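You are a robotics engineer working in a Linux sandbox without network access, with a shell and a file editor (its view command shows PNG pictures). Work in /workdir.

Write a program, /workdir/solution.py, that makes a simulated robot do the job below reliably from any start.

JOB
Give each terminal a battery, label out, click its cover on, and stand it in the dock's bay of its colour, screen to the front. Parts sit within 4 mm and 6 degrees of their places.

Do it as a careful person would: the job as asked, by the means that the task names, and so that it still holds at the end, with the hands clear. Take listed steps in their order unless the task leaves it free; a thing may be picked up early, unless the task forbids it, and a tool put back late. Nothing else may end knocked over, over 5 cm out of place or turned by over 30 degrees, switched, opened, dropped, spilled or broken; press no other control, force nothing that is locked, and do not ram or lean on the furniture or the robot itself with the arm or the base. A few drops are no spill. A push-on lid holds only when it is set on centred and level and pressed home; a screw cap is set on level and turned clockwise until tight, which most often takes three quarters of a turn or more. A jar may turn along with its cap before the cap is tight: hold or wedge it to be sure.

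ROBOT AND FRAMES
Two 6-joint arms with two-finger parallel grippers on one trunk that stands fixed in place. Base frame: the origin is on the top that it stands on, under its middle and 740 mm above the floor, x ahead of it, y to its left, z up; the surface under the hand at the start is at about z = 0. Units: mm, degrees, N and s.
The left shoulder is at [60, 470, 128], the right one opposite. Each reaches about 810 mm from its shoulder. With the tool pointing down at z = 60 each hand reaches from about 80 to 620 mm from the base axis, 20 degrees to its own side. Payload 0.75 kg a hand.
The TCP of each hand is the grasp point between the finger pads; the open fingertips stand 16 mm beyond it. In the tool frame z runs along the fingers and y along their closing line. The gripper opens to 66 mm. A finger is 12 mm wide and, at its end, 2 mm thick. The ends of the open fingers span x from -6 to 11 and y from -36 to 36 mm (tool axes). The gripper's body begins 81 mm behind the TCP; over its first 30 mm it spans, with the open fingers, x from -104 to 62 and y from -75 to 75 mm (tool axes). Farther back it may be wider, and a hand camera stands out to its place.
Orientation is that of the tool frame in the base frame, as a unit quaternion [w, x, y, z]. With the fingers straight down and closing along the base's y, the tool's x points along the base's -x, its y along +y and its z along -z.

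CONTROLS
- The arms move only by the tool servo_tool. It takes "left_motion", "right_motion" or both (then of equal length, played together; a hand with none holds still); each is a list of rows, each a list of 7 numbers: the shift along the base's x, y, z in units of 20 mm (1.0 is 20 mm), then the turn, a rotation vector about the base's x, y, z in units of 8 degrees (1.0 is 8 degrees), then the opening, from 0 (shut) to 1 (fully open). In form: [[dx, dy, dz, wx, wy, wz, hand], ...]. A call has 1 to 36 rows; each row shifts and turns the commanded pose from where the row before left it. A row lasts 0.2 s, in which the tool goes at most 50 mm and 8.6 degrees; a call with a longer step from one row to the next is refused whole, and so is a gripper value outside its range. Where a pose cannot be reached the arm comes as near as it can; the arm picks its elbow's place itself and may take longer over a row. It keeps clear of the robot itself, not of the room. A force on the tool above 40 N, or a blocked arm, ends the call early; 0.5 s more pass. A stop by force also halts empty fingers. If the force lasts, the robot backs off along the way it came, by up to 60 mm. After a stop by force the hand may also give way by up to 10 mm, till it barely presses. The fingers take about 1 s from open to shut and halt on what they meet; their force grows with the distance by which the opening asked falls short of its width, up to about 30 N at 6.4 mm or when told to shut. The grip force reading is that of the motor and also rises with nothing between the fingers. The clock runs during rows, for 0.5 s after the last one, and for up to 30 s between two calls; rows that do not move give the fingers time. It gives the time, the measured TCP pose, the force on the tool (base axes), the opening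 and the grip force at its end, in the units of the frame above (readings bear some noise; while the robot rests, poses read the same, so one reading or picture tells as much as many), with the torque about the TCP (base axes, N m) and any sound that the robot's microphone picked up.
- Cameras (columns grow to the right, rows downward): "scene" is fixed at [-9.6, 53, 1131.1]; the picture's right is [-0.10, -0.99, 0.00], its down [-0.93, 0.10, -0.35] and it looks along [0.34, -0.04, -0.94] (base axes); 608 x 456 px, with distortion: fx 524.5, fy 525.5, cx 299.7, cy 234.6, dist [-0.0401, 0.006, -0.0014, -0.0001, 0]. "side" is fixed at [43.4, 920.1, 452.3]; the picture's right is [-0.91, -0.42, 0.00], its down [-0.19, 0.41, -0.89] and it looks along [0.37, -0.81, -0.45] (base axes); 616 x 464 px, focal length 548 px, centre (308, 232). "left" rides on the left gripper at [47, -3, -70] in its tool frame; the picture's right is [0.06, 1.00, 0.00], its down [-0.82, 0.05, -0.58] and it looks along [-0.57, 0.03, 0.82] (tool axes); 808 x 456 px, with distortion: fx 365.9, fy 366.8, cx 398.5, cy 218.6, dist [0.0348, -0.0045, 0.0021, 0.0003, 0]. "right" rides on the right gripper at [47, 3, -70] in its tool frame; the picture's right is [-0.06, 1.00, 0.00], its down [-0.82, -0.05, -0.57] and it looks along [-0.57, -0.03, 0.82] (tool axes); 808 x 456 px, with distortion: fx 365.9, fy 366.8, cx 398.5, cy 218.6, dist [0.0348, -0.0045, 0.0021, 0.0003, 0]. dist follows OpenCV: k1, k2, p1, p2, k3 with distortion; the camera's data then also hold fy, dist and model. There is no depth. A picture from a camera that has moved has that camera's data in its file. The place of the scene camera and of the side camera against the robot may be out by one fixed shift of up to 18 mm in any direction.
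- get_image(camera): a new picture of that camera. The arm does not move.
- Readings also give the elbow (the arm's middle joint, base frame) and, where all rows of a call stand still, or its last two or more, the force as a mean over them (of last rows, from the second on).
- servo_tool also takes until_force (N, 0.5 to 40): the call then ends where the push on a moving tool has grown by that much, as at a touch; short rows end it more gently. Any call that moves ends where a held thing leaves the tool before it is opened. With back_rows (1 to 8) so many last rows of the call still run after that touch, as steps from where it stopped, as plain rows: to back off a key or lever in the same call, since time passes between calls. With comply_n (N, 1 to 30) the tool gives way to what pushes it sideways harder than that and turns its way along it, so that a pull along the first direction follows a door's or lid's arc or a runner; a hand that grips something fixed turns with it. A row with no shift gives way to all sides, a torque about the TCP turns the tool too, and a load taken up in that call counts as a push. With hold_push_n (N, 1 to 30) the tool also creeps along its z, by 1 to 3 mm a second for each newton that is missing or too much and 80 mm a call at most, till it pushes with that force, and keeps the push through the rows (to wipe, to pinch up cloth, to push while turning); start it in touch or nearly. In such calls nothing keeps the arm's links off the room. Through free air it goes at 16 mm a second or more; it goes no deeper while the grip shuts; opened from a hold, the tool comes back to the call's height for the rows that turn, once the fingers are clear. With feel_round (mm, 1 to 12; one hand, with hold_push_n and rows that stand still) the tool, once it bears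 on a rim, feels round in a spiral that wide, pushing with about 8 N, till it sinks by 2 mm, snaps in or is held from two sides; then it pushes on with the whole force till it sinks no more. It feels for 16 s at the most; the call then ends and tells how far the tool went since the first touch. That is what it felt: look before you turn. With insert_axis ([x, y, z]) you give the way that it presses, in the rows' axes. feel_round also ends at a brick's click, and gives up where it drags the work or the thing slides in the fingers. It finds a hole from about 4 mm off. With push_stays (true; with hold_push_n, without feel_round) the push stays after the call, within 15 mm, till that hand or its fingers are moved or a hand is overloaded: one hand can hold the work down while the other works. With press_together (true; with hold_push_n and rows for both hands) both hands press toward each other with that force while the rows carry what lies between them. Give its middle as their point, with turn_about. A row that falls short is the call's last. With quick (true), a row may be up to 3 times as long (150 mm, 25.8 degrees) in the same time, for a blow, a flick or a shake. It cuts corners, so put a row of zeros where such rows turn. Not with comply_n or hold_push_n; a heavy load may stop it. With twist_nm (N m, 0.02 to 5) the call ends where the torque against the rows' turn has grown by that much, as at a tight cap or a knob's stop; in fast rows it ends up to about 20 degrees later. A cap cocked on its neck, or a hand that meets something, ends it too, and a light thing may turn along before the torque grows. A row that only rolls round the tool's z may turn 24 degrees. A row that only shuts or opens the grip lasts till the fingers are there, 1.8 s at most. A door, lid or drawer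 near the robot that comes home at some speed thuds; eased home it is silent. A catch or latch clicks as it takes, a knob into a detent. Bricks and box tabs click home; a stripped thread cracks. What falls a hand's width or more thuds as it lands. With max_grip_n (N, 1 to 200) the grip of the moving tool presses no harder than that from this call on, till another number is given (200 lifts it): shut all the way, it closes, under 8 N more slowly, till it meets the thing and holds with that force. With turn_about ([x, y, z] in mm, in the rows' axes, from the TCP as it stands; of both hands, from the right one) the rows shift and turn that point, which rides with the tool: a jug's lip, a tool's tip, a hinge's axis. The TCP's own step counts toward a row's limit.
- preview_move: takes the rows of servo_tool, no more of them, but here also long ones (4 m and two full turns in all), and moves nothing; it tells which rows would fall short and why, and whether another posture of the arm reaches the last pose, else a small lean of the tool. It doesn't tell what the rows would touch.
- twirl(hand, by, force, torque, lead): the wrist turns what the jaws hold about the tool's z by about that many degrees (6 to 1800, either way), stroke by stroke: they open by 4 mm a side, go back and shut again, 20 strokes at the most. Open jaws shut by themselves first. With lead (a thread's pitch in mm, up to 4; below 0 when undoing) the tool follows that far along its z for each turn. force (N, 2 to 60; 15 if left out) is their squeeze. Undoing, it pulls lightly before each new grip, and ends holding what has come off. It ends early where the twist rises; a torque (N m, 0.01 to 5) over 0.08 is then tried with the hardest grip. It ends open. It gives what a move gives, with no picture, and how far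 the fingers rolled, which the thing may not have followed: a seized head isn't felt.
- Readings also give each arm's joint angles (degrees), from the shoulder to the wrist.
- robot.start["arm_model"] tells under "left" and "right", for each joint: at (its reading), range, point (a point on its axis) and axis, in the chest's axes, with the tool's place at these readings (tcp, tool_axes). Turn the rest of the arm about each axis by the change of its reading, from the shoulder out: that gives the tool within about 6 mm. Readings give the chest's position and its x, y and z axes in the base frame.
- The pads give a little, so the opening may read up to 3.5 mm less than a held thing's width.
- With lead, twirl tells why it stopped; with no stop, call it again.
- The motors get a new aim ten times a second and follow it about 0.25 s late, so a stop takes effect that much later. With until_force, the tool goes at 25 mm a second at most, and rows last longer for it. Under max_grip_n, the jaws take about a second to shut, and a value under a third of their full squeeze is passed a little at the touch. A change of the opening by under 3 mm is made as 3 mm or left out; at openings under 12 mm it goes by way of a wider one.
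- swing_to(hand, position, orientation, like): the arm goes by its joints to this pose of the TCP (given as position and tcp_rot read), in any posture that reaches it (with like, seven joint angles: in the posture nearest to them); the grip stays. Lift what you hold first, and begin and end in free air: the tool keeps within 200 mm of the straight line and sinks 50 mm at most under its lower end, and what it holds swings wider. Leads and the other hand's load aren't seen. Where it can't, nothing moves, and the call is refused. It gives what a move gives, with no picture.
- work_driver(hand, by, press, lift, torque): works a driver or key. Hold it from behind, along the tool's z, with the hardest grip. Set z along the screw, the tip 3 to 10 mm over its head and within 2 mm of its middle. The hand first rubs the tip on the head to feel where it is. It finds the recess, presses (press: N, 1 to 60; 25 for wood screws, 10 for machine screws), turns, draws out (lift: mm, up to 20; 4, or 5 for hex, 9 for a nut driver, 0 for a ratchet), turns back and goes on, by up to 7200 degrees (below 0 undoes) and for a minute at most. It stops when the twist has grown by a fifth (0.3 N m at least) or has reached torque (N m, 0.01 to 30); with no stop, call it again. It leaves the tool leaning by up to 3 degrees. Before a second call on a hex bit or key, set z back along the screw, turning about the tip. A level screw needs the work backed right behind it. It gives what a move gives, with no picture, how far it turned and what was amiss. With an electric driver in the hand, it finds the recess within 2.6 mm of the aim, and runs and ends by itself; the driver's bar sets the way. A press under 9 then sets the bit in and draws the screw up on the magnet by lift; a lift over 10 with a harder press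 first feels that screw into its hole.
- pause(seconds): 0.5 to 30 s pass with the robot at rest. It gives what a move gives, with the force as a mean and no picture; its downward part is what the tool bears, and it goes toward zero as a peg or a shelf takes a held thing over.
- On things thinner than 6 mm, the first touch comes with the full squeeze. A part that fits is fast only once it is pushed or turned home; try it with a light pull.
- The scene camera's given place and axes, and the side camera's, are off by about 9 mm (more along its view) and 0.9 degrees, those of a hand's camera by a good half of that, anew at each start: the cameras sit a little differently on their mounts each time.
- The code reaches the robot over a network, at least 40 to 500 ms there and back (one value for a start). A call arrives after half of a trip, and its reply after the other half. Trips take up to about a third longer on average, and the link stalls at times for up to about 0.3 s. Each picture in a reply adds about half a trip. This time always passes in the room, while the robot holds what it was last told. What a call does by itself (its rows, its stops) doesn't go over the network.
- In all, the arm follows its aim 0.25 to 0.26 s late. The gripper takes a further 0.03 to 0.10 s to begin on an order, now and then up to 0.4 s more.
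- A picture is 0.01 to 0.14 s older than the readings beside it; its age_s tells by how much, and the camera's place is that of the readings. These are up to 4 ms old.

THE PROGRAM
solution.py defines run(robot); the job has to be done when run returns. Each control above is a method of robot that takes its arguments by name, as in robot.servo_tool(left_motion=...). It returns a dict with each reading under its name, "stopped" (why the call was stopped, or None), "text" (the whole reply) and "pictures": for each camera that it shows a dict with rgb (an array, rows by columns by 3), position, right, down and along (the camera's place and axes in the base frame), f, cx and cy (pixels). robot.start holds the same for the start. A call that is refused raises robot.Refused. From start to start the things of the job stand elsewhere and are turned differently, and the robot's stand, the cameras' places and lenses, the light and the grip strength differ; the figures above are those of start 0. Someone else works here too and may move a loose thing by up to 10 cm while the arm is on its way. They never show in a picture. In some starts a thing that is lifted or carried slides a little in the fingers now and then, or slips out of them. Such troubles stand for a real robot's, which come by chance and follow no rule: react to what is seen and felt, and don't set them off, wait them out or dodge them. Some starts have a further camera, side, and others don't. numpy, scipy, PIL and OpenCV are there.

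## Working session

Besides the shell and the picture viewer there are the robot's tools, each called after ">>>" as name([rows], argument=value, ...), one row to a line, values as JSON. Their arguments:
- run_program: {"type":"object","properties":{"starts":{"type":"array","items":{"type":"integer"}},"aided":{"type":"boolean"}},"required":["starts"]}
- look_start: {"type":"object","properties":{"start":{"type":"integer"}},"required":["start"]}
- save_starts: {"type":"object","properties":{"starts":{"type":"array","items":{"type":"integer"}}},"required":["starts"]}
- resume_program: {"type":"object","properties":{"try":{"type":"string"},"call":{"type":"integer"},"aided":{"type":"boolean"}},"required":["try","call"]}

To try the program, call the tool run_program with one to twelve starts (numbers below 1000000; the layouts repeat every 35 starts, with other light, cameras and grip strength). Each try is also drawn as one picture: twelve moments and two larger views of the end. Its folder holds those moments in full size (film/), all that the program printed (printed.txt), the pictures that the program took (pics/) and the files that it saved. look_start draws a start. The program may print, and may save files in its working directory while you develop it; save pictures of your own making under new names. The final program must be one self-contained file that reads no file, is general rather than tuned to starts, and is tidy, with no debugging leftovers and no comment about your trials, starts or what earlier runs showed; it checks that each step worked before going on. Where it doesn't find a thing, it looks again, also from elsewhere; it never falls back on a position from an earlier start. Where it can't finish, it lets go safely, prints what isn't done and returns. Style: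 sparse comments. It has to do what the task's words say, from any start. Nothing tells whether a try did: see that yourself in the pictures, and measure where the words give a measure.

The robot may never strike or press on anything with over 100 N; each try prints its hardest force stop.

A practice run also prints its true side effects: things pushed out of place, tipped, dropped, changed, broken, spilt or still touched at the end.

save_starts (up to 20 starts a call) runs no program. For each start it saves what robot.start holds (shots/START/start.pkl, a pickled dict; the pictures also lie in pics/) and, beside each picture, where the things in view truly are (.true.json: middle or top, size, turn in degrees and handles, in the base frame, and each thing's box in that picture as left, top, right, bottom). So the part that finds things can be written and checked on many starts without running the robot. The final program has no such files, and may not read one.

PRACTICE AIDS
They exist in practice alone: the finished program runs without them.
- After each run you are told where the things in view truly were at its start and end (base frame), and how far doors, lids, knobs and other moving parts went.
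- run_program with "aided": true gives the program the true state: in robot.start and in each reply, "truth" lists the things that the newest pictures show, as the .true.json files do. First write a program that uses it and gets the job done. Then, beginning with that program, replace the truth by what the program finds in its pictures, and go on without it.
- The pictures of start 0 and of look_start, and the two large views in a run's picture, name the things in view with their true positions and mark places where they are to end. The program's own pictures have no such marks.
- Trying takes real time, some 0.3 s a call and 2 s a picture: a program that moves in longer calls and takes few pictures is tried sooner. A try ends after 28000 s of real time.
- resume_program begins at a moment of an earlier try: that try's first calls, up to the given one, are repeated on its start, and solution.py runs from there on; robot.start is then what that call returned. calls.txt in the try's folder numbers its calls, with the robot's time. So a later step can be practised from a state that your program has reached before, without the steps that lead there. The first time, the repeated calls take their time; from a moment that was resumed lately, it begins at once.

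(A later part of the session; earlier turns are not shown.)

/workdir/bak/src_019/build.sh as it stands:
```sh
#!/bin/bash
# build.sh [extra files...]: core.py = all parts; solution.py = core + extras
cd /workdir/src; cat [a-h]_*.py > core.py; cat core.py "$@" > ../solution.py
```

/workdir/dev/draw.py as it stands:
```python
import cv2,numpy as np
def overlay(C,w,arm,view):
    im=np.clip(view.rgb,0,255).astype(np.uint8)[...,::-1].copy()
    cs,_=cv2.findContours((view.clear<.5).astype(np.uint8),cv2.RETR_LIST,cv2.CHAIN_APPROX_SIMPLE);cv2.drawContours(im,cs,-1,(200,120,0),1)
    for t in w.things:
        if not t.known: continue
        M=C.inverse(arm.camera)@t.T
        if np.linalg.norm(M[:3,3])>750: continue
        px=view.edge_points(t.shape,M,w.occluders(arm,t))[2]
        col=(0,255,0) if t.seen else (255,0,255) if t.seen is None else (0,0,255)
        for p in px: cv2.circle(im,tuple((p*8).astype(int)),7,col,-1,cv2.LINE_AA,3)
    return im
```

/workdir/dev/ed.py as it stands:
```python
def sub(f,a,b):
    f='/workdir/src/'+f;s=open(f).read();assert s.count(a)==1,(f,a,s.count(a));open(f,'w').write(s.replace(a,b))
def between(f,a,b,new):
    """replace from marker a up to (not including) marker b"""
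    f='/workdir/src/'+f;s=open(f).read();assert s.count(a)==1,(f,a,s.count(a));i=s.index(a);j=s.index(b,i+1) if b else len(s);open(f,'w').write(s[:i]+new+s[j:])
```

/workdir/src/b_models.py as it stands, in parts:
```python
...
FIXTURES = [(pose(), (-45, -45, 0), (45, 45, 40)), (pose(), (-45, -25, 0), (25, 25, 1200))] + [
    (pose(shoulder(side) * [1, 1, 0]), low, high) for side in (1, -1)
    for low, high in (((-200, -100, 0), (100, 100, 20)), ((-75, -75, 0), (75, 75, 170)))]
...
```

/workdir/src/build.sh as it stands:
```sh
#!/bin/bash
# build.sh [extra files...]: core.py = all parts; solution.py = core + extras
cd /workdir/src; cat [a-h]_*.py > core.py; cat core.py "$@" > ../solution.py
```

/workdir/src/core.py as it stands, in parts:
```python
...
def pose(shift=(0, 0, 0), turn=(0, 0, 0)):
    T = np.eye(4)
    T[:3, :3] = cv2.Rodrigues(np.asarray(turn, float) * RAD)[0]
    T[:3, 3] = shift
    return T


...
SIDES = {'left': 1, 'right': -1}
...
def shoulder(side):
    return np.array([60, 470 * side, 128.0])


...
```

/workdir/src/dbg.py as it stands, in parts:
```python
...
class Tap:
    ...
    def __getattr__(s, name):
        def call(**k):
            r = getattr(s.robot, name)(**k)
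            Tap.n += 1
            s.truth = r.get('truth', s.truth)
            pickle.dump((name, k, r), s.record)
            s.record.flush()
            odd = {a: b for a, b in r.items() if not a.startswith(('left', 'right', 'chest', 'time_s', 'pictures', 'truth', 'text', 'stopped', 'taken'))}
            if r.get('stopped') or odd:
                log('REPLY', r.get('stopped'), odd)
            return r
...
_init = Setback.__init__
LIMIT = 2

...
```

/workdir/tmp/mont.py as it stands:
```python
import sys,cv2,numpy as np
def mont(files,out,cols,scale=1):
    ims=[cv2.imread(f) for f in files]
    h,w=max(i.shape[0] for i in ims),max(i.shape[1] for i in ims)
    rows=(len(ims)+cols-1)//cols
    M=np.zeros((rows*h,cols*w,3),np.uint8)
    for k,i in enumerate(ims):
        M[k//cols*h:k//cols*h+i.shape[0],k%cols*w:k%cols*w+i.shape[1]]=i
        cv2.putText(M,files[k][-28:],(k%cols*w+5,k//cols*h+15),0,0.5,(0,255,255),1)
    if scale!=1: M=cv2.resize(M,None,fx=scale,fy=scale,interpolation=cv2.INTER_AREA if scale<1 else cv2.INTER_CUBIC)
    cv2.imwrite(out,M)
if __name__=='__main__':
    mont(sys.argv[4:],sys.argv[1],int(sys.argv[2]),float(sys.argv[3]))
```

View /workdir/tmp/m.png

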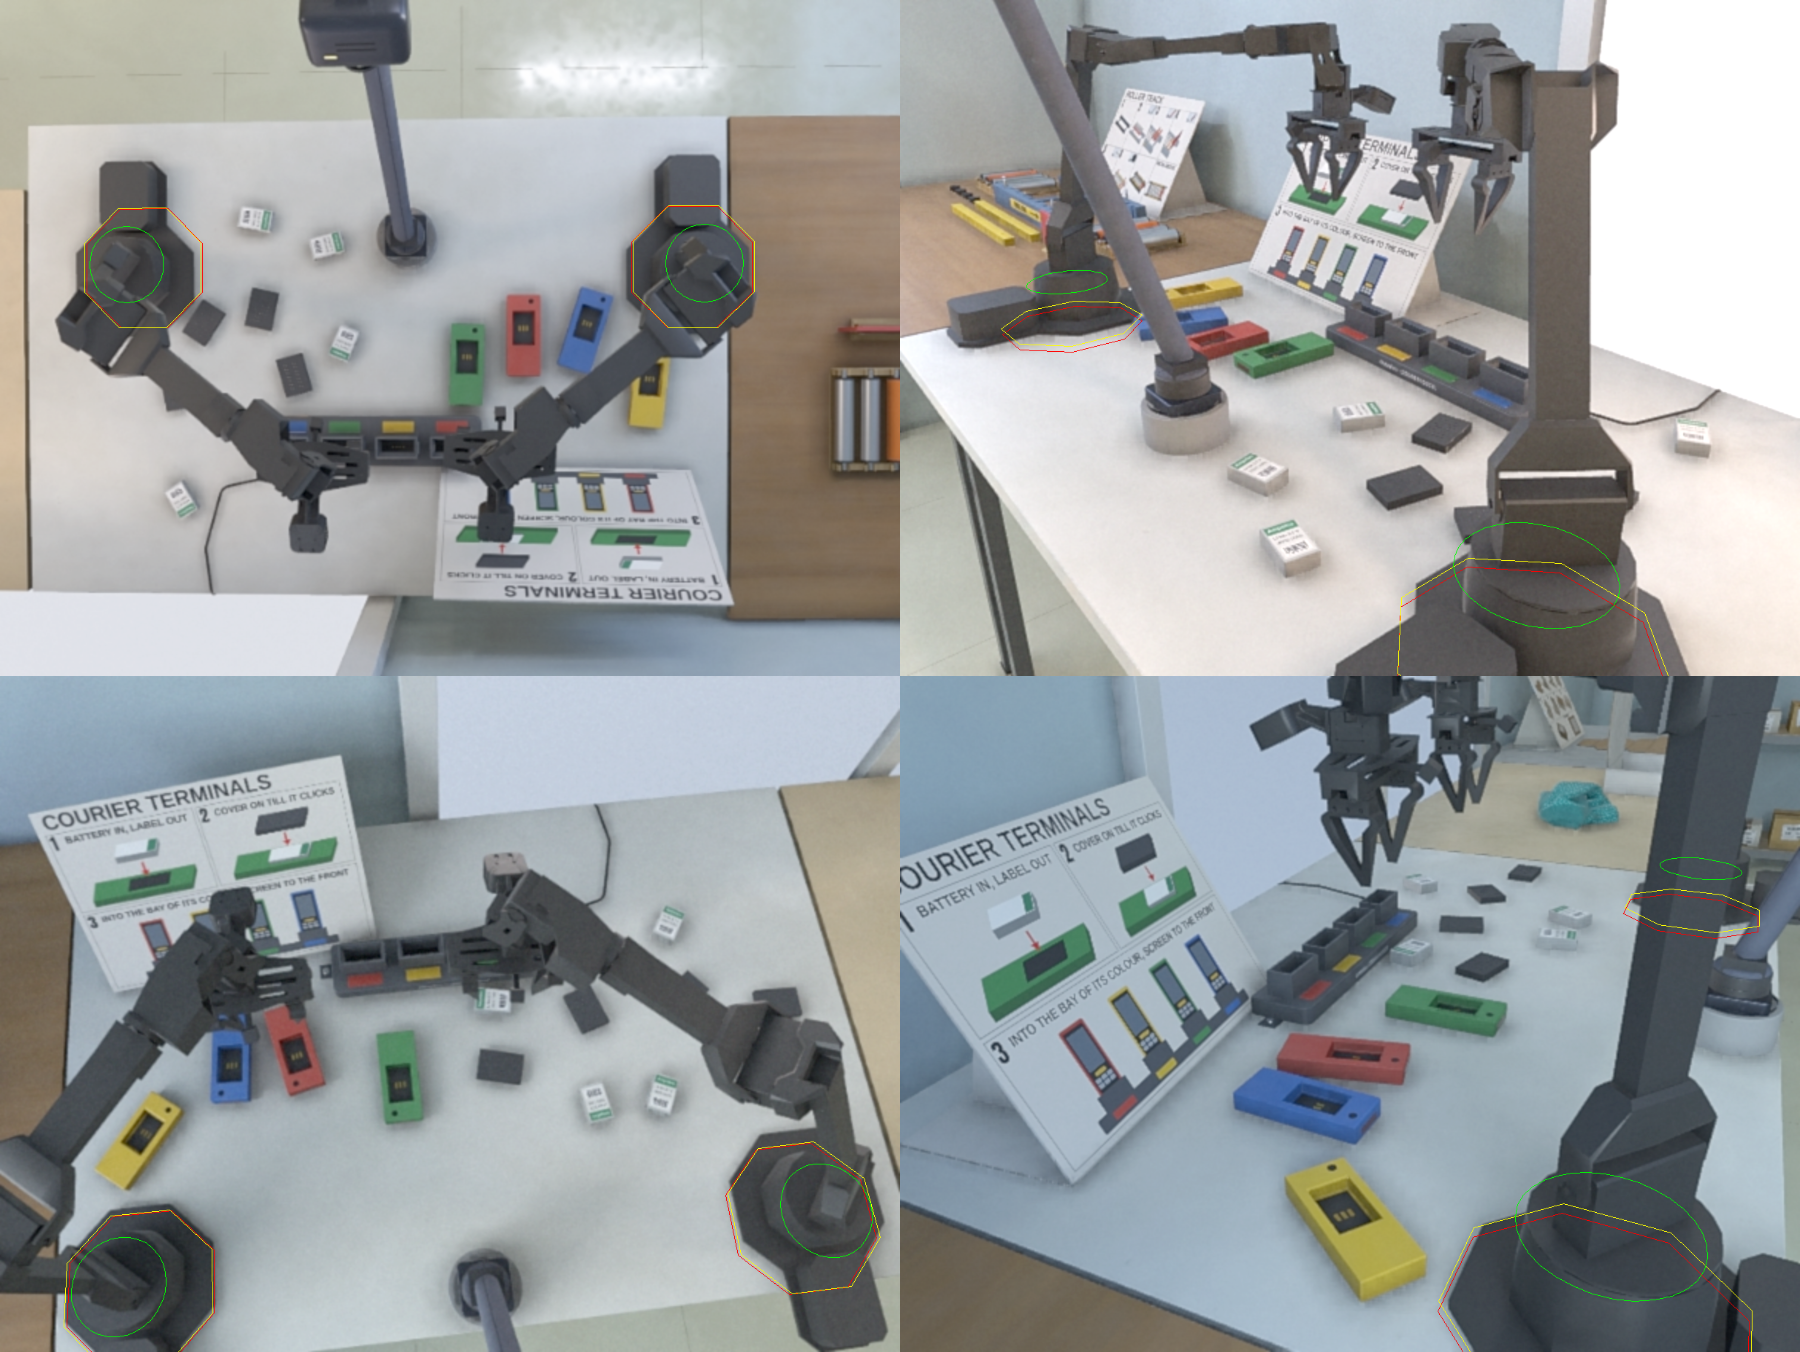

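```bash
cd /workdir; cat > tmp/e.py <<'E'
from ed import *
between('b_models.py',"FIXTURES = [","# Whatever stands",'''FIXTURES = [(pose(), (-45, -45, 0), (45, 45, 40)), (pose(), (-45, -25, 0), (25, 25, 1200))]
for foot in (pose(shoulder(side) * [1, 1, 0]) for side in SIDES.values()):
    FIXTURES += [(foot, (-200, -50, 0), (0, 50, 45)), (foot, (-38, -38, 0), (38, 38, 170))]
    FIXTURES += [(foot @ pose(turn=yaw * Z), (-r, -0.41 * r, 0), (r, 0.41 * r, height))
                 for r, height in ((102, 12), (62, 80)) for yaw in (0, 45, 90, 135)]
''')
E
./py tmp/e.py; src/build.sh dbg.py; grep -c ' look ' runs/019_start7/log.txt; tail -3 runs/019_start7/printed.txt; ls runs/019_start7 | tail -12; ./py dev/dry.py 010_start22 -v 2>&1 | tail -40
```

```text
202
[3, 3, 3, 3]
calls 492 wall 1107 cpu 36
0488.jpg
0488.state
0491.jpg
0491.state
calls.pkl
calls.txt
film
film.png
log.txt
pics
printed.txt
solution.py
010_start22 ++.+.+++.++.. [347.6 -63.3   0.2]
    pick green terminal left [212.5  96.4  -0.1  -0.   -0.   88.3] [ -0.  -11.   20.  127.3 127.3   0. ]
    put green terminal [210. -10.   0.   0.   0.  30.]
    pick battery right [ 176.7 -110.1    0.    -0.    -0.  -112.5] [ -0.   -3.   26.  127.3 127.3   0. ]
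    pick cover right [ 230.9 -196.6   -0.1    0.    -0.   105.7] [ -0.   -3.   20.  127.3 127.3   0. ]
    pick green terminal left [210. -10.  -0.   0.   0.  30.] [ -0.  -11.   20.  127.3 127.3   0. ]
    handover [160.  -50.  210.   41.8 100.8 100.8]
    pick red terminal left [164.5 191.4  -0.1  -0.    0.   89.8] [ -0.  -11.   20.  127.3 127.3   0. ]
    put red terminal [210. -10.   0.   0.   0.  30.]
    pick battery right [ 443.7 -390.5    0.     0.    -0.   -58.7] [ -0.   -3.   26.  127.3 127.3   0. ]
    pick cover right [ 119.2 -251.8   -0.    -0.    -0.    78.1] [ -0.   -3.   20.  127.3 127.3   0. ]
    pick red terminal right [210. -10.  -0.   0.   0.  30.] [ -0.  -11.   20.  127.3 127.3   0. ]
    handover [160.   50.  300.   84.9  35.2  35.2]
    pick blue terminal left [156.4 294.9   0.    0.   -0.   72.8] [ -0.  -11.   20.  127.3 127.3   0. ]
    put blue terminal [210. -10.   0.   0.   0.  30.]
    pick battery right [  12.4 -139.2   -0.1   -0.    -0.    14.5] [   0.     3.    26.   127.3 -127.3   -0. ]
    pick cover right [ 256.5 -399.7    0.     0.    -0.   100.7] [ -0.   -3.   20.  127.3 127.3   0. ]
    pick blue terminal left [210. -10.  -0.   0.   0.  30.] [ -0.  -11.   20.  127.3 127.3   0. ]
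    handover [160.    0.  210.   29.6 110.4 110.4]
    pick yellow terminal left [249.9 401.9  -0.    0.   -0.   83.8] [ -0.  -11.   20.  127.3 127.3   0. ]
    put yellow terminal [210. -10.   0.   0.   0.  30.]
    pick battery right [ -32.3 -260.5    0.1    0.    -0.    -9.7] [ -0.   -3.   26.  127.3 127.3   0. ]
    pick cover right [ 141.9 -351.6   -0.    -0.    -0.    56.7] [  -0.    -6.3   20.1 -121.  -121.   -12.7]
    pick yellow terminal right [210. -10.  -0.   0.   0.  30.] [ -0.  -11.   20.  127.3 127.3   0. ]
    handover [160.   50.  300.   84.9  35.2  35.2]
[3, 3, 3, 3]
picks 20 cpu 23
```

```bash
cd /workdir; sed -i 's/^LIMIT = 2/LIMIT = 5/' src/dbg.py; src/build.sh dbg.py
```

```text
(no output)
```

>>> run_program(starts=[22,13,25,29,3,16])

```text
start 22: the program ran to its end; ended at 708 s after 465 calls; force stops 0; side effects: none; picture: runs/020_start22/film.png
truly, at the start (base frame, mm): red terminal middle [162.0, 194.0, 11.0], turned 90.0 degrees; battery pack middle [-36.0, -259.0, 9.0], turned -10.0 degrees; yellow terminal middle [248.0, 404.0, 11.0], turned 84.0 degrees; battery pack middle [174.0, -108.0, 9.0], turned -113.0 degrees; green terminal middle [210.0, 98.0, 11.0], turned 88.0 degrees; battery pack middle [9.0, -137.0, 9.0], turned 14.0 degrees; blue terminal middle [154.0, 297.0, 11.0], turned 72.0 degrees; battery pack middle [440.0, -389.0, 9.0], turned -59.0 degrees; battery cover middle [228.0, -195.0, 6.0], turned -74.0 degrees; battery cover middle [116.0, -250.0, 6.0], turned -102.0 degrees; battery cover middle [253.0, -398.0, 6.0], turned -79.0 degrees; battery cover middle [139.0, -350.0, 6.0], turned -124.0 degrees; terminal leaflet middle [481.0, 263.0, 133.0], turned -91.0 degrees
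truly, at the end (base frame, mm): red terminal middle [345.0, 73.0, 92.0], turned 90.0 degrees; battery pack middle [202.0, 0.0, 18.0], turned 30.0 degrees; yellow terminal middle [209.0, -11.0, 11.0], turned 30.0 degrees; battery pack middle [352.0, -107.0, 103.0], turned 91.0 degrees; green terminal middle [345.0, -108.0, 92.0], turned 91.0 degrees; battery pack middle [355.0, -198.0, 103.0], turned 90.0 degrees; blue terminal middle [344.0, -198.0, 92.0], turned 90.0 degrees; battery pack middle [352.0, 73.0, 103.0], turned 90.0 degrees; battery cover middle [362.0, -107.0, 104.0], turned -89.0 degrees; battery cover middle [361.0, 73.0, 104.0], turned -90.0 degrees; battery cover middle [361.0, -198.0, 104.0], turned -90.0 degrees; battery cover middle [139.0, -350.0, 6.0], turned -124.0 degrees; terminal leaflet middle [481.0, 263.0, 133.0], turned -91.0 degrees; steel roller middle [305.0, 725.0, 24.0], turned -90.0 degrees
the red terminal is not where it was
the left arm was stopped
the right arm was stopped
the cover has moved
the cover has moved
RuntimeError: too many: the cover has moved
calls 465 wall 1089 cpu 50

start 13: the program ran to its end; ended at 770 s after 527 calls; force stops 0; side effects: none; picture: runs/020_start13/film.png
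truly, at the start (base frame, mm): red terminal middle [363.0, 224.0, 11.0], turned 91.0 degrees; battery pack middle [363.0, -23.0, 9.0], turned -37.0 degrees; yellow terminal middle [281.0, 477.0, 11.0], turned 52.0 degrees; battery pack middle [183.0, -391.0, 9.0], turned 105.0 degrees; green terminal middle [343.0, 91.0, 11.0], turned 75.0 degrees; battery pack middle [553.0, -404.0, 9.0], turned -2.0 degrees; blue terminal middle [363.0, 314.0, 11.0], turned 107.0 degrees; battery pack middle [257.0, -181.0, 9.0], turned -141.0 degrees; battery cover middle [398.0, -162.0, 6.0], turned -121.0 degrees; battery cover middle [516.0, -259.0, 6.0], turned -69.0 degrees; battery cover middle [275.0, -327.0, 6.0], turned -61.0 degrees; battery cover middle [468.0, -360.0, 6.0], turned -25.0 degrees; terminal leaflet middle [612.0, 322.0, 133.0], turned -84.0 degrees
truly, at the end (base frame, mm): red terminal middle [494.0, 123.0, 92.0], turned 90.0 degrees; battery pack middle [503.0, -57.0, 103.0], turned 90.0 degrees; yellow terminal middle [495.0, 34.0, 92.0], turned 90.0 degrees; battery pack middle [502.0, 33.0, 103.0], turned 90.0 degrees; green terminal middle [496.0, -57.0, 92.0], turned 90.0 degrees; battery pack middle [502.0, -147.0, 103.0], turned 90.0 degrees; blue terminal middle [495.0, -147.0, 92.0], turned 90.0 degrees; battery pack middle [502.0, 123.0, 103.0], turned 90.0 degrees; battery cover middle [512.0, -57.0, 104.0], turned -90.0 degrees; battery cover middle [511.0, 123.0, 104.0], turned -90.0 degrees; battery cover middle [511.0, 34.0, 104.0], turned -90.0 degrees; battery cover middle [511.0, -147.0, 104.0], turned -90.0 degrees; terminal leaflet middle [612.0, 322.0, 133.0], turned -84.0 degrees
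the right arm was stopped
the left arm was stopped
[3, 3, 3, 3]
calls 527 wall 1131 cpu 45

start 25: the program ran to its end; ended at 761 s after 520 calls; force stops 0; side effects: none; picture: runs/020_start25/film.png
truly, at the start (base frame, mm): red terminal middle [301.0, 272.0, 11.0], turned 107.0 degrees; battery pack middle [470.0, -222.0, 9.0], turned 164.0 degrees; yellow terminal middle [213.0, 534.0, 11.0], turned 67.0 degrees; battery pack middle [302.0, -302.0, 9.0], turned -132.0 degrees; green terminal middle [255.0, 58.0, 11.0], turned -124.0 degrees; battery pack middle [217.0, -256.0, 9.0], turned 142.0 degrees; blue terminal middle [286.0, 385.0, 11.0], turned 78.0 degrees; battery pack middle [103.0, -54.0, 9.0], turned 154.0 degrees; battery cover middle [358.0, -104.0, 6.0], turned -130.0 degrees; battery cover middle [324.0, -212.0, 6.0], turned 99.0 degrees; battery cover middle [468.0, -321.0, 6.0], turned -107.0 degrees; battery cover middle [438.0, -408.0, 6.0], turned 84.0 degrees; terminal leaflet middle [636.0, 402.0, 133.0], turned -89.0 degrees
truly, at the end (base frame, mm): red terminal middle [495.0, 174.0, 92.0], turned 90.0 degrees; battery pack middle [503.0, -7.0, 103.0], turned 89.0 degrees; yellow terminal middle [494.0, 84.0, 92.0], turned 90.0 degrees; battery pack middle [502.0, 174.0, 103.0], turned 90.0 degrees; green terminal middle [495.0, -7.0, 92.0], turned 90.0 degrees; battery pack middle [502.0, 84.0, 103.0], turned 90.0 degrees; blue terminal middle [494.0, -98.0, 92.0], turned 90.0 degrees; battery cover middle [512.0, -7.0, 104.0], turned -90.0 degrees; battery cover middle [511.0, 174.0, 104.0], turned 90.0 degrees; battery cover middle [511.0, -97.0, 104.0], turned -90.0 degrees; battery cover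 middle [511.0, 84.0, 104.0], turned 90.0 degrees; terminal leaflet middle [636.0, 402.0, 133.0], turned -89.0 degrees
[3, 3, 3, 3]
calls 520 wall 1180 cpu 43

start 29: the program ran to its end; ended at 182 s after 149 calls; force stops 2, the hardest at 40 N; side effects: terminal battery is still touched; picture: runs/020_start29/film.png
truly, at the start (base frame, mm): red terminal middle [317.0, 241.0, 11.0], turned 79.0 degrees; battery pack middle [291.0, -184.0, 9.0], turned 171.0 degrees; yellow terminal middle [214.0, 430.0, 11.0], turned -1.0 degrees; battery pack middle [364.0, -45.0, 9.0], turned 88.0 degrees; green terminal middle [305.0, 88.0, 11.0], turned 87.0 degrees; battery pack middle [155.0, -185.0, 9.0], turned 113.0 degrees; blue terminal middle [432.0, 387.0, 11.0], turned 101.0 degrees; battery pack middle [238.0, -387.0, 9.0], turned 116.0 degrees; battery cover middle [383.0, -133.0, 6.0], turned 141.0 degrees; battery cover middle [419.0, -248.0, 6.0], turned -113.0 degrees; battery cover middle [268.0, -312.0, 6.0], turned -105.0 degrees; battery cover middle [358.0, -432.0, 6.0], turned 6.0 degrees; terminal leaflet middle [629.0, 327.0, 133.0], turned -88.0 degrees
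truly, at the end (base frame, mm): red terminal middle [317.0, 241.0, 11.0], turned 79.0 degrees; battery pack middle [291.0, -184.0, 9.0], turned 171.0 degrees; yellow terminal middle [214.0, 430.0, 11.0], turned -1.0 degrees; battery pack middle [368.0, -41.0, 42.0], turned 87.0 degrees; green terminal middle [226.0, -9.0, 11.0], turned 90.0 degrees; battery pack middle [155.0, -185.0, 9.0], turned 113.0 degrees; blue terminal middle [432.0, 387.0, 11.0], turned 101.0 degrees; battery pack middle [238.0, -387.0, 9.0], turned 116.0 degrees; battery cover middle [383.0, -133.0, 6.0], turned 141.0 degrees; battery cover middle [419.0, -248.0, 6.0], turned -113.0 degrees; battery cover middle [268.0, -312.0, 6.0], turned -105.0 degrees; battery cover middle [358.0, -432.0, 6.0], turned 6.0 degrees; terminal leaflet middle [629.0, 327.0, 133.0], turned -88.0 degrees
the battery is not where it was
the right arm was stopped
the battery is not where it was
the right arm was stopped
the battery is not where it was
RuntimeError: too many: the battery is not where it was
calls 149 wall 249 cpu 18

start 3: the program ran to its end; ended at 764 s after 514 calls; force stops 0; side effects: none; picture: runs/020_start3/film.png
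truly, at the start (base frame, mm): red terminal middle [270.0, 223.0, 11.0], turned -42.0 degrees; battery pack middle [322.0, -22.0, 9.0], turned -35.0 degrees; yellow terminal middle [437.0, 509.0, 11.0], turned 103.0 degrees; battery pack middle [412.0, -465.0, 9.0], turned -95.0 degrees; green terminal middle [343.0, 102.0, 11.0], turned 84.0 degrees; battery pack middle [194.0, -360.0, 9.0], turned -69.0 degrees; blue terminal middle [405.0, 382.0, 11.0], turned 54.0 degrees; battery pack middle [206.0, -117.0, 9.0], turned -1.0 degrees; battery cover middle [385.0, -122.0, 6.0], turned 24.0 degrees; battery cover middle [292.0, -125.0, 6.0], turned -91.0 degrees; battery cover middle [248.0, -236.0, 6.0], turned -171.0 degrees; battery cover middle [500.0, -417.0, 6.0], turned -101.0 degrees; terminal leaflet middle [629.0, 408.0, 133.0], turned -90.0 degrees
truly, at the end (base frame, mm): red terminal middle [495.0, 173.0, 92.0], turned 90.0 degrees; battery pack middle [502.0, -7.0, 103.0], turned 90.0 degrees; yellow terminal middle [495.0, 84.0, 92.0], turned 90.0 degrees; battery pack middle [502.0, 83.0, 103.0], turned 90.0 degrees; green terminal middle [494.0, -7.0, 92.0], turned 90.0 degrees; blue terminal middle [495.0, -96.0, 92.0], turned 90.0 degrees; battery pack middle [502.0, 173.0, 103.0], turned 90.0 degrees; battery cover middle [511.0, -7.0, 104.0], turned 90.0 degrees; battery cover middle [511.0, 173.0, 104.0], turned -90.0 degrees; battery cover middle [511.0, -96.0, 104.0], turned -90.0 degrees; battery cover middle [511.0, 84.0, 104.0], turned -90.0 degrees; terminal leaflet middle [629.0, 408.0, 133.0], turned -90.0 degrees
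the blue terminal is not where it was
[3, 3, 3, 3]
calls 514 wall 1169 cpu 46

start 16: the program ran to its end; ended at 698 s after 518 calls; force stops 1, the hardest at 47 N; side effects: none; picture: runs/020_start16/film.png
truly, at the start (base frame, mm): red terminal middle [263.0, 173.0, 11.0], turned 87.0 degrees; battery pack middle [138.0, -297.0, 9.0], turned -18.0 degrees; yellow terminal middle [341.0, 441.0, 11.0], turned 132.0 degrees; battery pack middle [306.0, -109.0, 9.0], turned 97.0 degrees; green terminal middle [256.0, 35.0, 11.0], turned 120.0 degrees; battery pack middle [549.0, -479.0, 9.0], turned -120.0 degrees; blue terminal middle [281.0, 282.0, 11.0], turned -79.0 degrees; battery pack middle [189.0, -574.0, 9.0], turned -72.0 degrees; battery cover middle [345.0, -214.0, 6.0], turned -97.0 degrees; battery cover middle [250.0, -264.0, 6.0], turned -97.0 degrees; battery cover middle [437.0, -404.0, 6.0], turned -71.0 degrees; battery cover middle [264.0, -376.0, 6.0], turned -168.0 degrees; terminal leaflet middle [582.0, 261.0, 133.0], turned -87.0 degrees
truly, at the end (base frame, mm): red terminal middle [445.0, 74.0, 92.0], turned 90.0 degrees; battery pack middle [453.0, 73.0, 103.0], turned 90.0 degrees; yellow terminal middle [234.0, -11.0, 11.0], turned 91.0 degrees; battery pack middle [452.0, -107.0, 103.0], turned 90.0 degrees; green terminal middle [445.0, -107.0, 92.0], turned 90.0 degrees; battery pack middle [452.0, -197.0, 103.0], turned 90.0 degrees; blue terminal middle [444.0, -197.0, 92.0], turned 90.0 degrees; battery pack middle [189.0, -574.0, 9.0], turned -72.0 degrees; battery cover middle [461.0, -107.0, 104.0], turned -90.0 degrees; battery cover middle [462.0, 74.0, 104.0], turned -90.0 degrees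; battery cover middle [461.0, -197.0, 104.0], turned -90.0 degrees; battery cover middle [264.0, -376.0, 6.0], turned -168.0 degrees; steel roller middle [405.0, 725.0, 24.0], turned -90.0 degrees; terminal leaflet middle [582.0, 261.0, 133.0], turned -87.0 degrees; red end stop middle [255.0, 804.0, 44.0], turned 0.0 degrees; steel roller middle [405.0, 769.0, 24.0], turned -90.0 degrees
the right arm does not settle
the battery has moved
the battery is not where it was
the right arm was stopped
no battery within reach
RuntimeError: too many: no battery within reach
calls 518 wall 1051 cpu 49
```

```bash
cd /workdir; cp -r src bak/src_020; cat > dev/sb.sh <<'E'
#!/bin/bash
# sb.sh RUN [before] [after]
for r in $(ls -d /workdir/runs/$1*); do echo "== $r"; grep -v "^[0-9]* REPLY None {'heard': 'snap'}" $r/log.txt | grep -B${2:-4} -A${3:-1} SETBACK | cut -c1-${W:-190}; done
E
chmod +x dev/sb.sh; dev/sb.sh 020_start22 5 1; dev/sb.sh 020_start29 6 2
```

```text
== /workdir/runs/020_start22
140 bay -1 [-0.6 -1.2 -0.   0.2  0.4 -0.2] [-0.5, 2.4, 2.5]
143 look r +..+.+..... 0.1s
143 docked [-0.8 -1.2 -0.2  0.2  0.4  0.1]
143 pick red terminal left [165.1 193.3  -0.1  -0.    0.   89.9] [ -0.  -11.   20.  127.3 127.3   0. ]
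146 look l .x..+...... 0.1s
146 SETBACK the red terminal is not where it was
151 look l ++.++...+.. 0.2s
--
255   align [ 0.2 -2.4 -1.5] 0.4
257 look l ....+.... 0.1s
257   align [ 1.  -1.2  1.3] 0.3
258 clasp blue terminal 55.6
259 REPLY stopped in row 4 (left hand): the held thing left the tool; the commanded pose is now the measured one {}
259 SETBACK the left arm was stopped
264 look l +++.+.... 0.2s
--
430   lowered [ 0.3 -0.1  3.8  0.1 -0.1  0.1] [0.3, 0.9, 2.3]
433 look r +.+..+. 0.1s
433 seated battery [0.1 0.5 0.2 0.9 0.  0. ]
434 pick cover right [ 143.5 -350.3   -0.    -0.    -0.    56.7] [ -0.   -3.   20.  127.3 127.3   0. ]
435 REPLY stopped in row 16 (right hand): the arm was blocked (arm near the robot's body); the commanded pose is now the measured one {'stops so far': 1}
435 SETBACK the right arm was stopped
436 REPLY None {'stops so far': 1}
--
455 look r .....+ 0.0s
455   align [  10.     0.1 -101.2] 2.0
456 REPLY None {'stops so far': 1}
457 look r +....+ 0.1s
457   align [  -6.3  -34.2 -187.9] 4.8
457 SETBACK the cover has moved
458 REPLY None {'stops so far': 1}
459 REPLY None {'stops so far': 1}
459 pick cover right [ 143.6 -350.4   -0.1    0.1    0.2   56.6] [ -0.   -3.   20.  127.3 127.3   0. ]
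460 REPLY None {'stops so far': 1}
461 look r +..+++ 0.1s
461 SETBACK the cover has moved
462 REPLY None {'stops so far': 1}
463 REPLY None {'stops so far': 1}
463 pick cover right [ 143.7 -350.5   -0.1    0.1    0.2   56.6] [ -0.   -3.   20.  127.3 127.3   0. ]
464 REPLY None {'stops so far': 1}
465 look r +..+++ 0.1s
465 SETBACK the cover has moved
465 Traceback (most recent call last):
== /workdir/runs/020_start29
47 look r +....+...+... 0.1s
47   align [-0.7  0.6 -0.6] 0.2
49 look r +....+...+... 0.1s
49   align [-1.3  0.8 -1.2] 0.1
50 clasp battery 35.1
52 look r +....x...+... 0.2s
52 SETBACK the battery is not where it was
54 put battery [370. -50.   0.   0.   0.  90.]
56 look r +....x...+... 0.2s
--
70   align [  0.4  -0.4 -15.7] 1.4
72 look r .....+...+... 0.2s
72   align [1.1 4.4 2. ] 1.6
74 look r .....+...+... 0.1s
74   align [1.2 2.1 2.1] 1.0
75 REPLY stopped in row 2 (right hand): the force on the tool passed its limit at 40 N (the readings are from after the stop); the commanded pose is now the measured one {'stops so far': '1,
75 SETBACK the right arm was stopped
76 REPLY None {'stops so far': '1, the hardest at 40 N'}
77 REPLY None {'stops so far': '1, the hardest at 40 N'}
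--
84 look r +....+...+... 0.2s
84   align [ 1.2  0.4 -1.1] 0.2
85 REPLY None {'stops so far': '1, the hardest at 40 N'}
85 clasp battery 35.1
86 REPLY None {'stops so far': '1, the hardest at 40 N'}
87 look r +....x...+... 0.3s
87 SETBACK the battery is not where it was
88 REPLY None {'stops so far': '1, the hardest at 40 N'}
89 REPLY None {'stops so far': '1, the hardest at 40 N'}
--
103 look r +....+...+... 0.1s
103   align [ -0.4  -0.5 -15.7] 0.9
104 REPLY None {'stops so far': '1, the hardest at 40 N'}
105 look r +....+...+... 0.1s
105   align [ -0.3  -0.5 -15.7] 1.6
106 REPLY stopped in row 2 (right hand): the force on the tool passed its limit at 40 N (the readings are from after the stop); the commanded pose is now the measured one {'stops so far': '2
106 SETBACK the right arm was stopped
107 REPLY None {'stops so far': '2, the hardest at 40 N'}
108 REPLY None {'stops so far': '2, the hardest at 40 N'}
--
123 look r +....+...+... 0.1s
123   align [0.7 1.  0.7] 0.4
124 REPLY None {'stops so far': '2, the hardest at 40 N'}
124 clasp battery 35.1
125 REPLY None {'stops so far': '2, the hardest at 40 N'}
126 look r +....x...+... 0.2s
126 SETBACK the battery is not where it was
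127 REPLY None {'stops so far': '2, the hardest at 40 N'}
128 REPLY None {'stops so far': '2, the hardest at 40 N'}
--
146 look r .....+...+... 0.1s
146   align [ 0.8  0.3 -0.4] 0.5
147 REPLY None {'stops so far': '2, the hardest at 40 N'}
147 clasp battery 35.1
148 REPLY None {'stops so far': '2, the hardest at 40 N'}
149 look r +....x...+... 0.2s
149 SETBACK the battery is not where it was
149 Traceback (most recent call last):
  File "solution.py", line 1459, in run
```

```bash
cd /workdir; sed -i "s/'stopped', 'taken'))}/'stop', 'taken'))}/" src/dbg.py; sed -i "s/grep -v \"^\[0-9\]\* REPLY None {'heard': 'snap'}\"/grep -v -e \"REPLY None {'heard': 'snap'\" -e \"REPLY None {'stops\"/" dev/sb.sh; cat dev/sb.sh; R=runs/020_start29; python3 tmp/mont.py tmp/m.png 2 1 $R/0049.jpg $R/0052.jpg $R/0074.jpg $R/0087.jpg runs/020_start22/0146.jpg runs/020_start22/0455.jpg; sed -n 50,100p $R/log.txt | cut -c1-160
```

```text
#!/bin/bash
# sb.sh RUN [before] [after]
for r in $(ls -d /workdir/runs/$1*); do echo "== $r"; grep -v -e "REPLY None {'heard': 'snap'" -e "REPLY None {'stops" $r/log.txt | grep -B${2:-4} -A${3:-1} SETBACK | cut -c1-${W:-190}; done
75 SETBACK the right arm was stopped
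76 REPLY None {'stops so far': '1, the hardest at 40 N'}
77 REPLY None {'stops so far': '1, the hardest at 40 N'}
78 REPLY None {'stops so far': '1, the hardest at 40 N'}
78 pick battery right [371.8 -42.5  -0.1   0.1   0.1  87.8] [ -0.   -3.   26.  127.3 127.3   0. ]
79 REPLY None {'stops so far': '1, the hardest at 40 N'}
80 look r +....+...++.. 0.1s
81 REPLY None {'stops so far': '1, the hardest at 40 N'}
82 look r +....+...+... 0.1s
82   align [ 1.7  0.8 -1.8] 0.2
83 REPLY None {'stops so far': '1, the hardest at 40 N'}
84 look r +....+...+... 0.2s
84   align [ 1.2  0.4 -1.1] 0.2
85 REPLY None {'stops so far': '1, the hardest at 40 N'}
85 clasp battery 35.1
86 REPLY None {'stops so far': '1, the hardest at 40 N'}
87 look r +....x...+... 0.3s
87 SETBACK the battery is not where it was
88 REPLY None {'stops so far': '1, the hardest at 40 N'}
89 REPLY None {'stops so far': '1, the hardest at 40 N'}
89 put battery [370. -50.   0.   0.   0.  90.]
90 REPLY None {'stops so far': '1, the hardest at 40 N'}
91 look r +....x...+... 0.2s
92 REPLY None {'stops so far': '1, the hardest at 40 N'}
93 look r +....x...+... 0.2s
94 REPLY None {'stops so far': '1, the hardest at 40 N'}
95 REPLY None {'stops so far': '1, the hardest at 40 N'}
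96 REPLY None {'stops so far': '1, the hardest at 40 N'}
97 look r +....+...++.. 0.1s
97 pick battery right [370.8 -46.7  -0.1   0.1   0.1  88.7] [ -0.   -3.   26.  127.3 127.3   0. ]
98 REPLY None {'stops so far': '1, the hardest at 40 N'}
99 look r +....+...++.. 0.1s
100 REPLY None {'stops so far': '1, the hardest at 40 N'}
101 look r +....+...+... 0.1s
101   align [-0.4 -0.5 -1.9] 0.5
102 REPLY None {'stops so far': '1, the hardest at 40 N'}
103 look r +....+...+... 0.1s
103   align [ -0.4  -0.5 -15.7] 0.9
104 REPLY None {'stops so far': '1, the hardest at 40 N'}
105 look r +....+...+... 0.1s
105   align [ -0.3  -0.5 -15.7] 1.6
106 REPLY stopped in row 2 (right hand): the force on the tool passed its limit at 40 N (the readings are from after the stop); the commanded pose is now the me
106 SETBACK the right arm was stopped
107 REPLY None {'stops so far': '2, the hardest at 40 N'}
108 REPLY None {'stops so far': '2, the hardest at 40 N'}
109 REPLY None {'stops so far': '2, the hardest at 40 N'}
109 pick battery right [372.6 -43.6  -0.2   0.4   0.3  88.6] [ -0.   -3.   26.  127.3 127.3   0. ]
110 REPLY None {'stops so far': '2, the hardest at 40 N'}
111 look r +....+...++.. 0.1s
112 REPLY None {'stops so far': '2, the hardest at 40 N'}
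113 look r +....+...+... 0.1s
```

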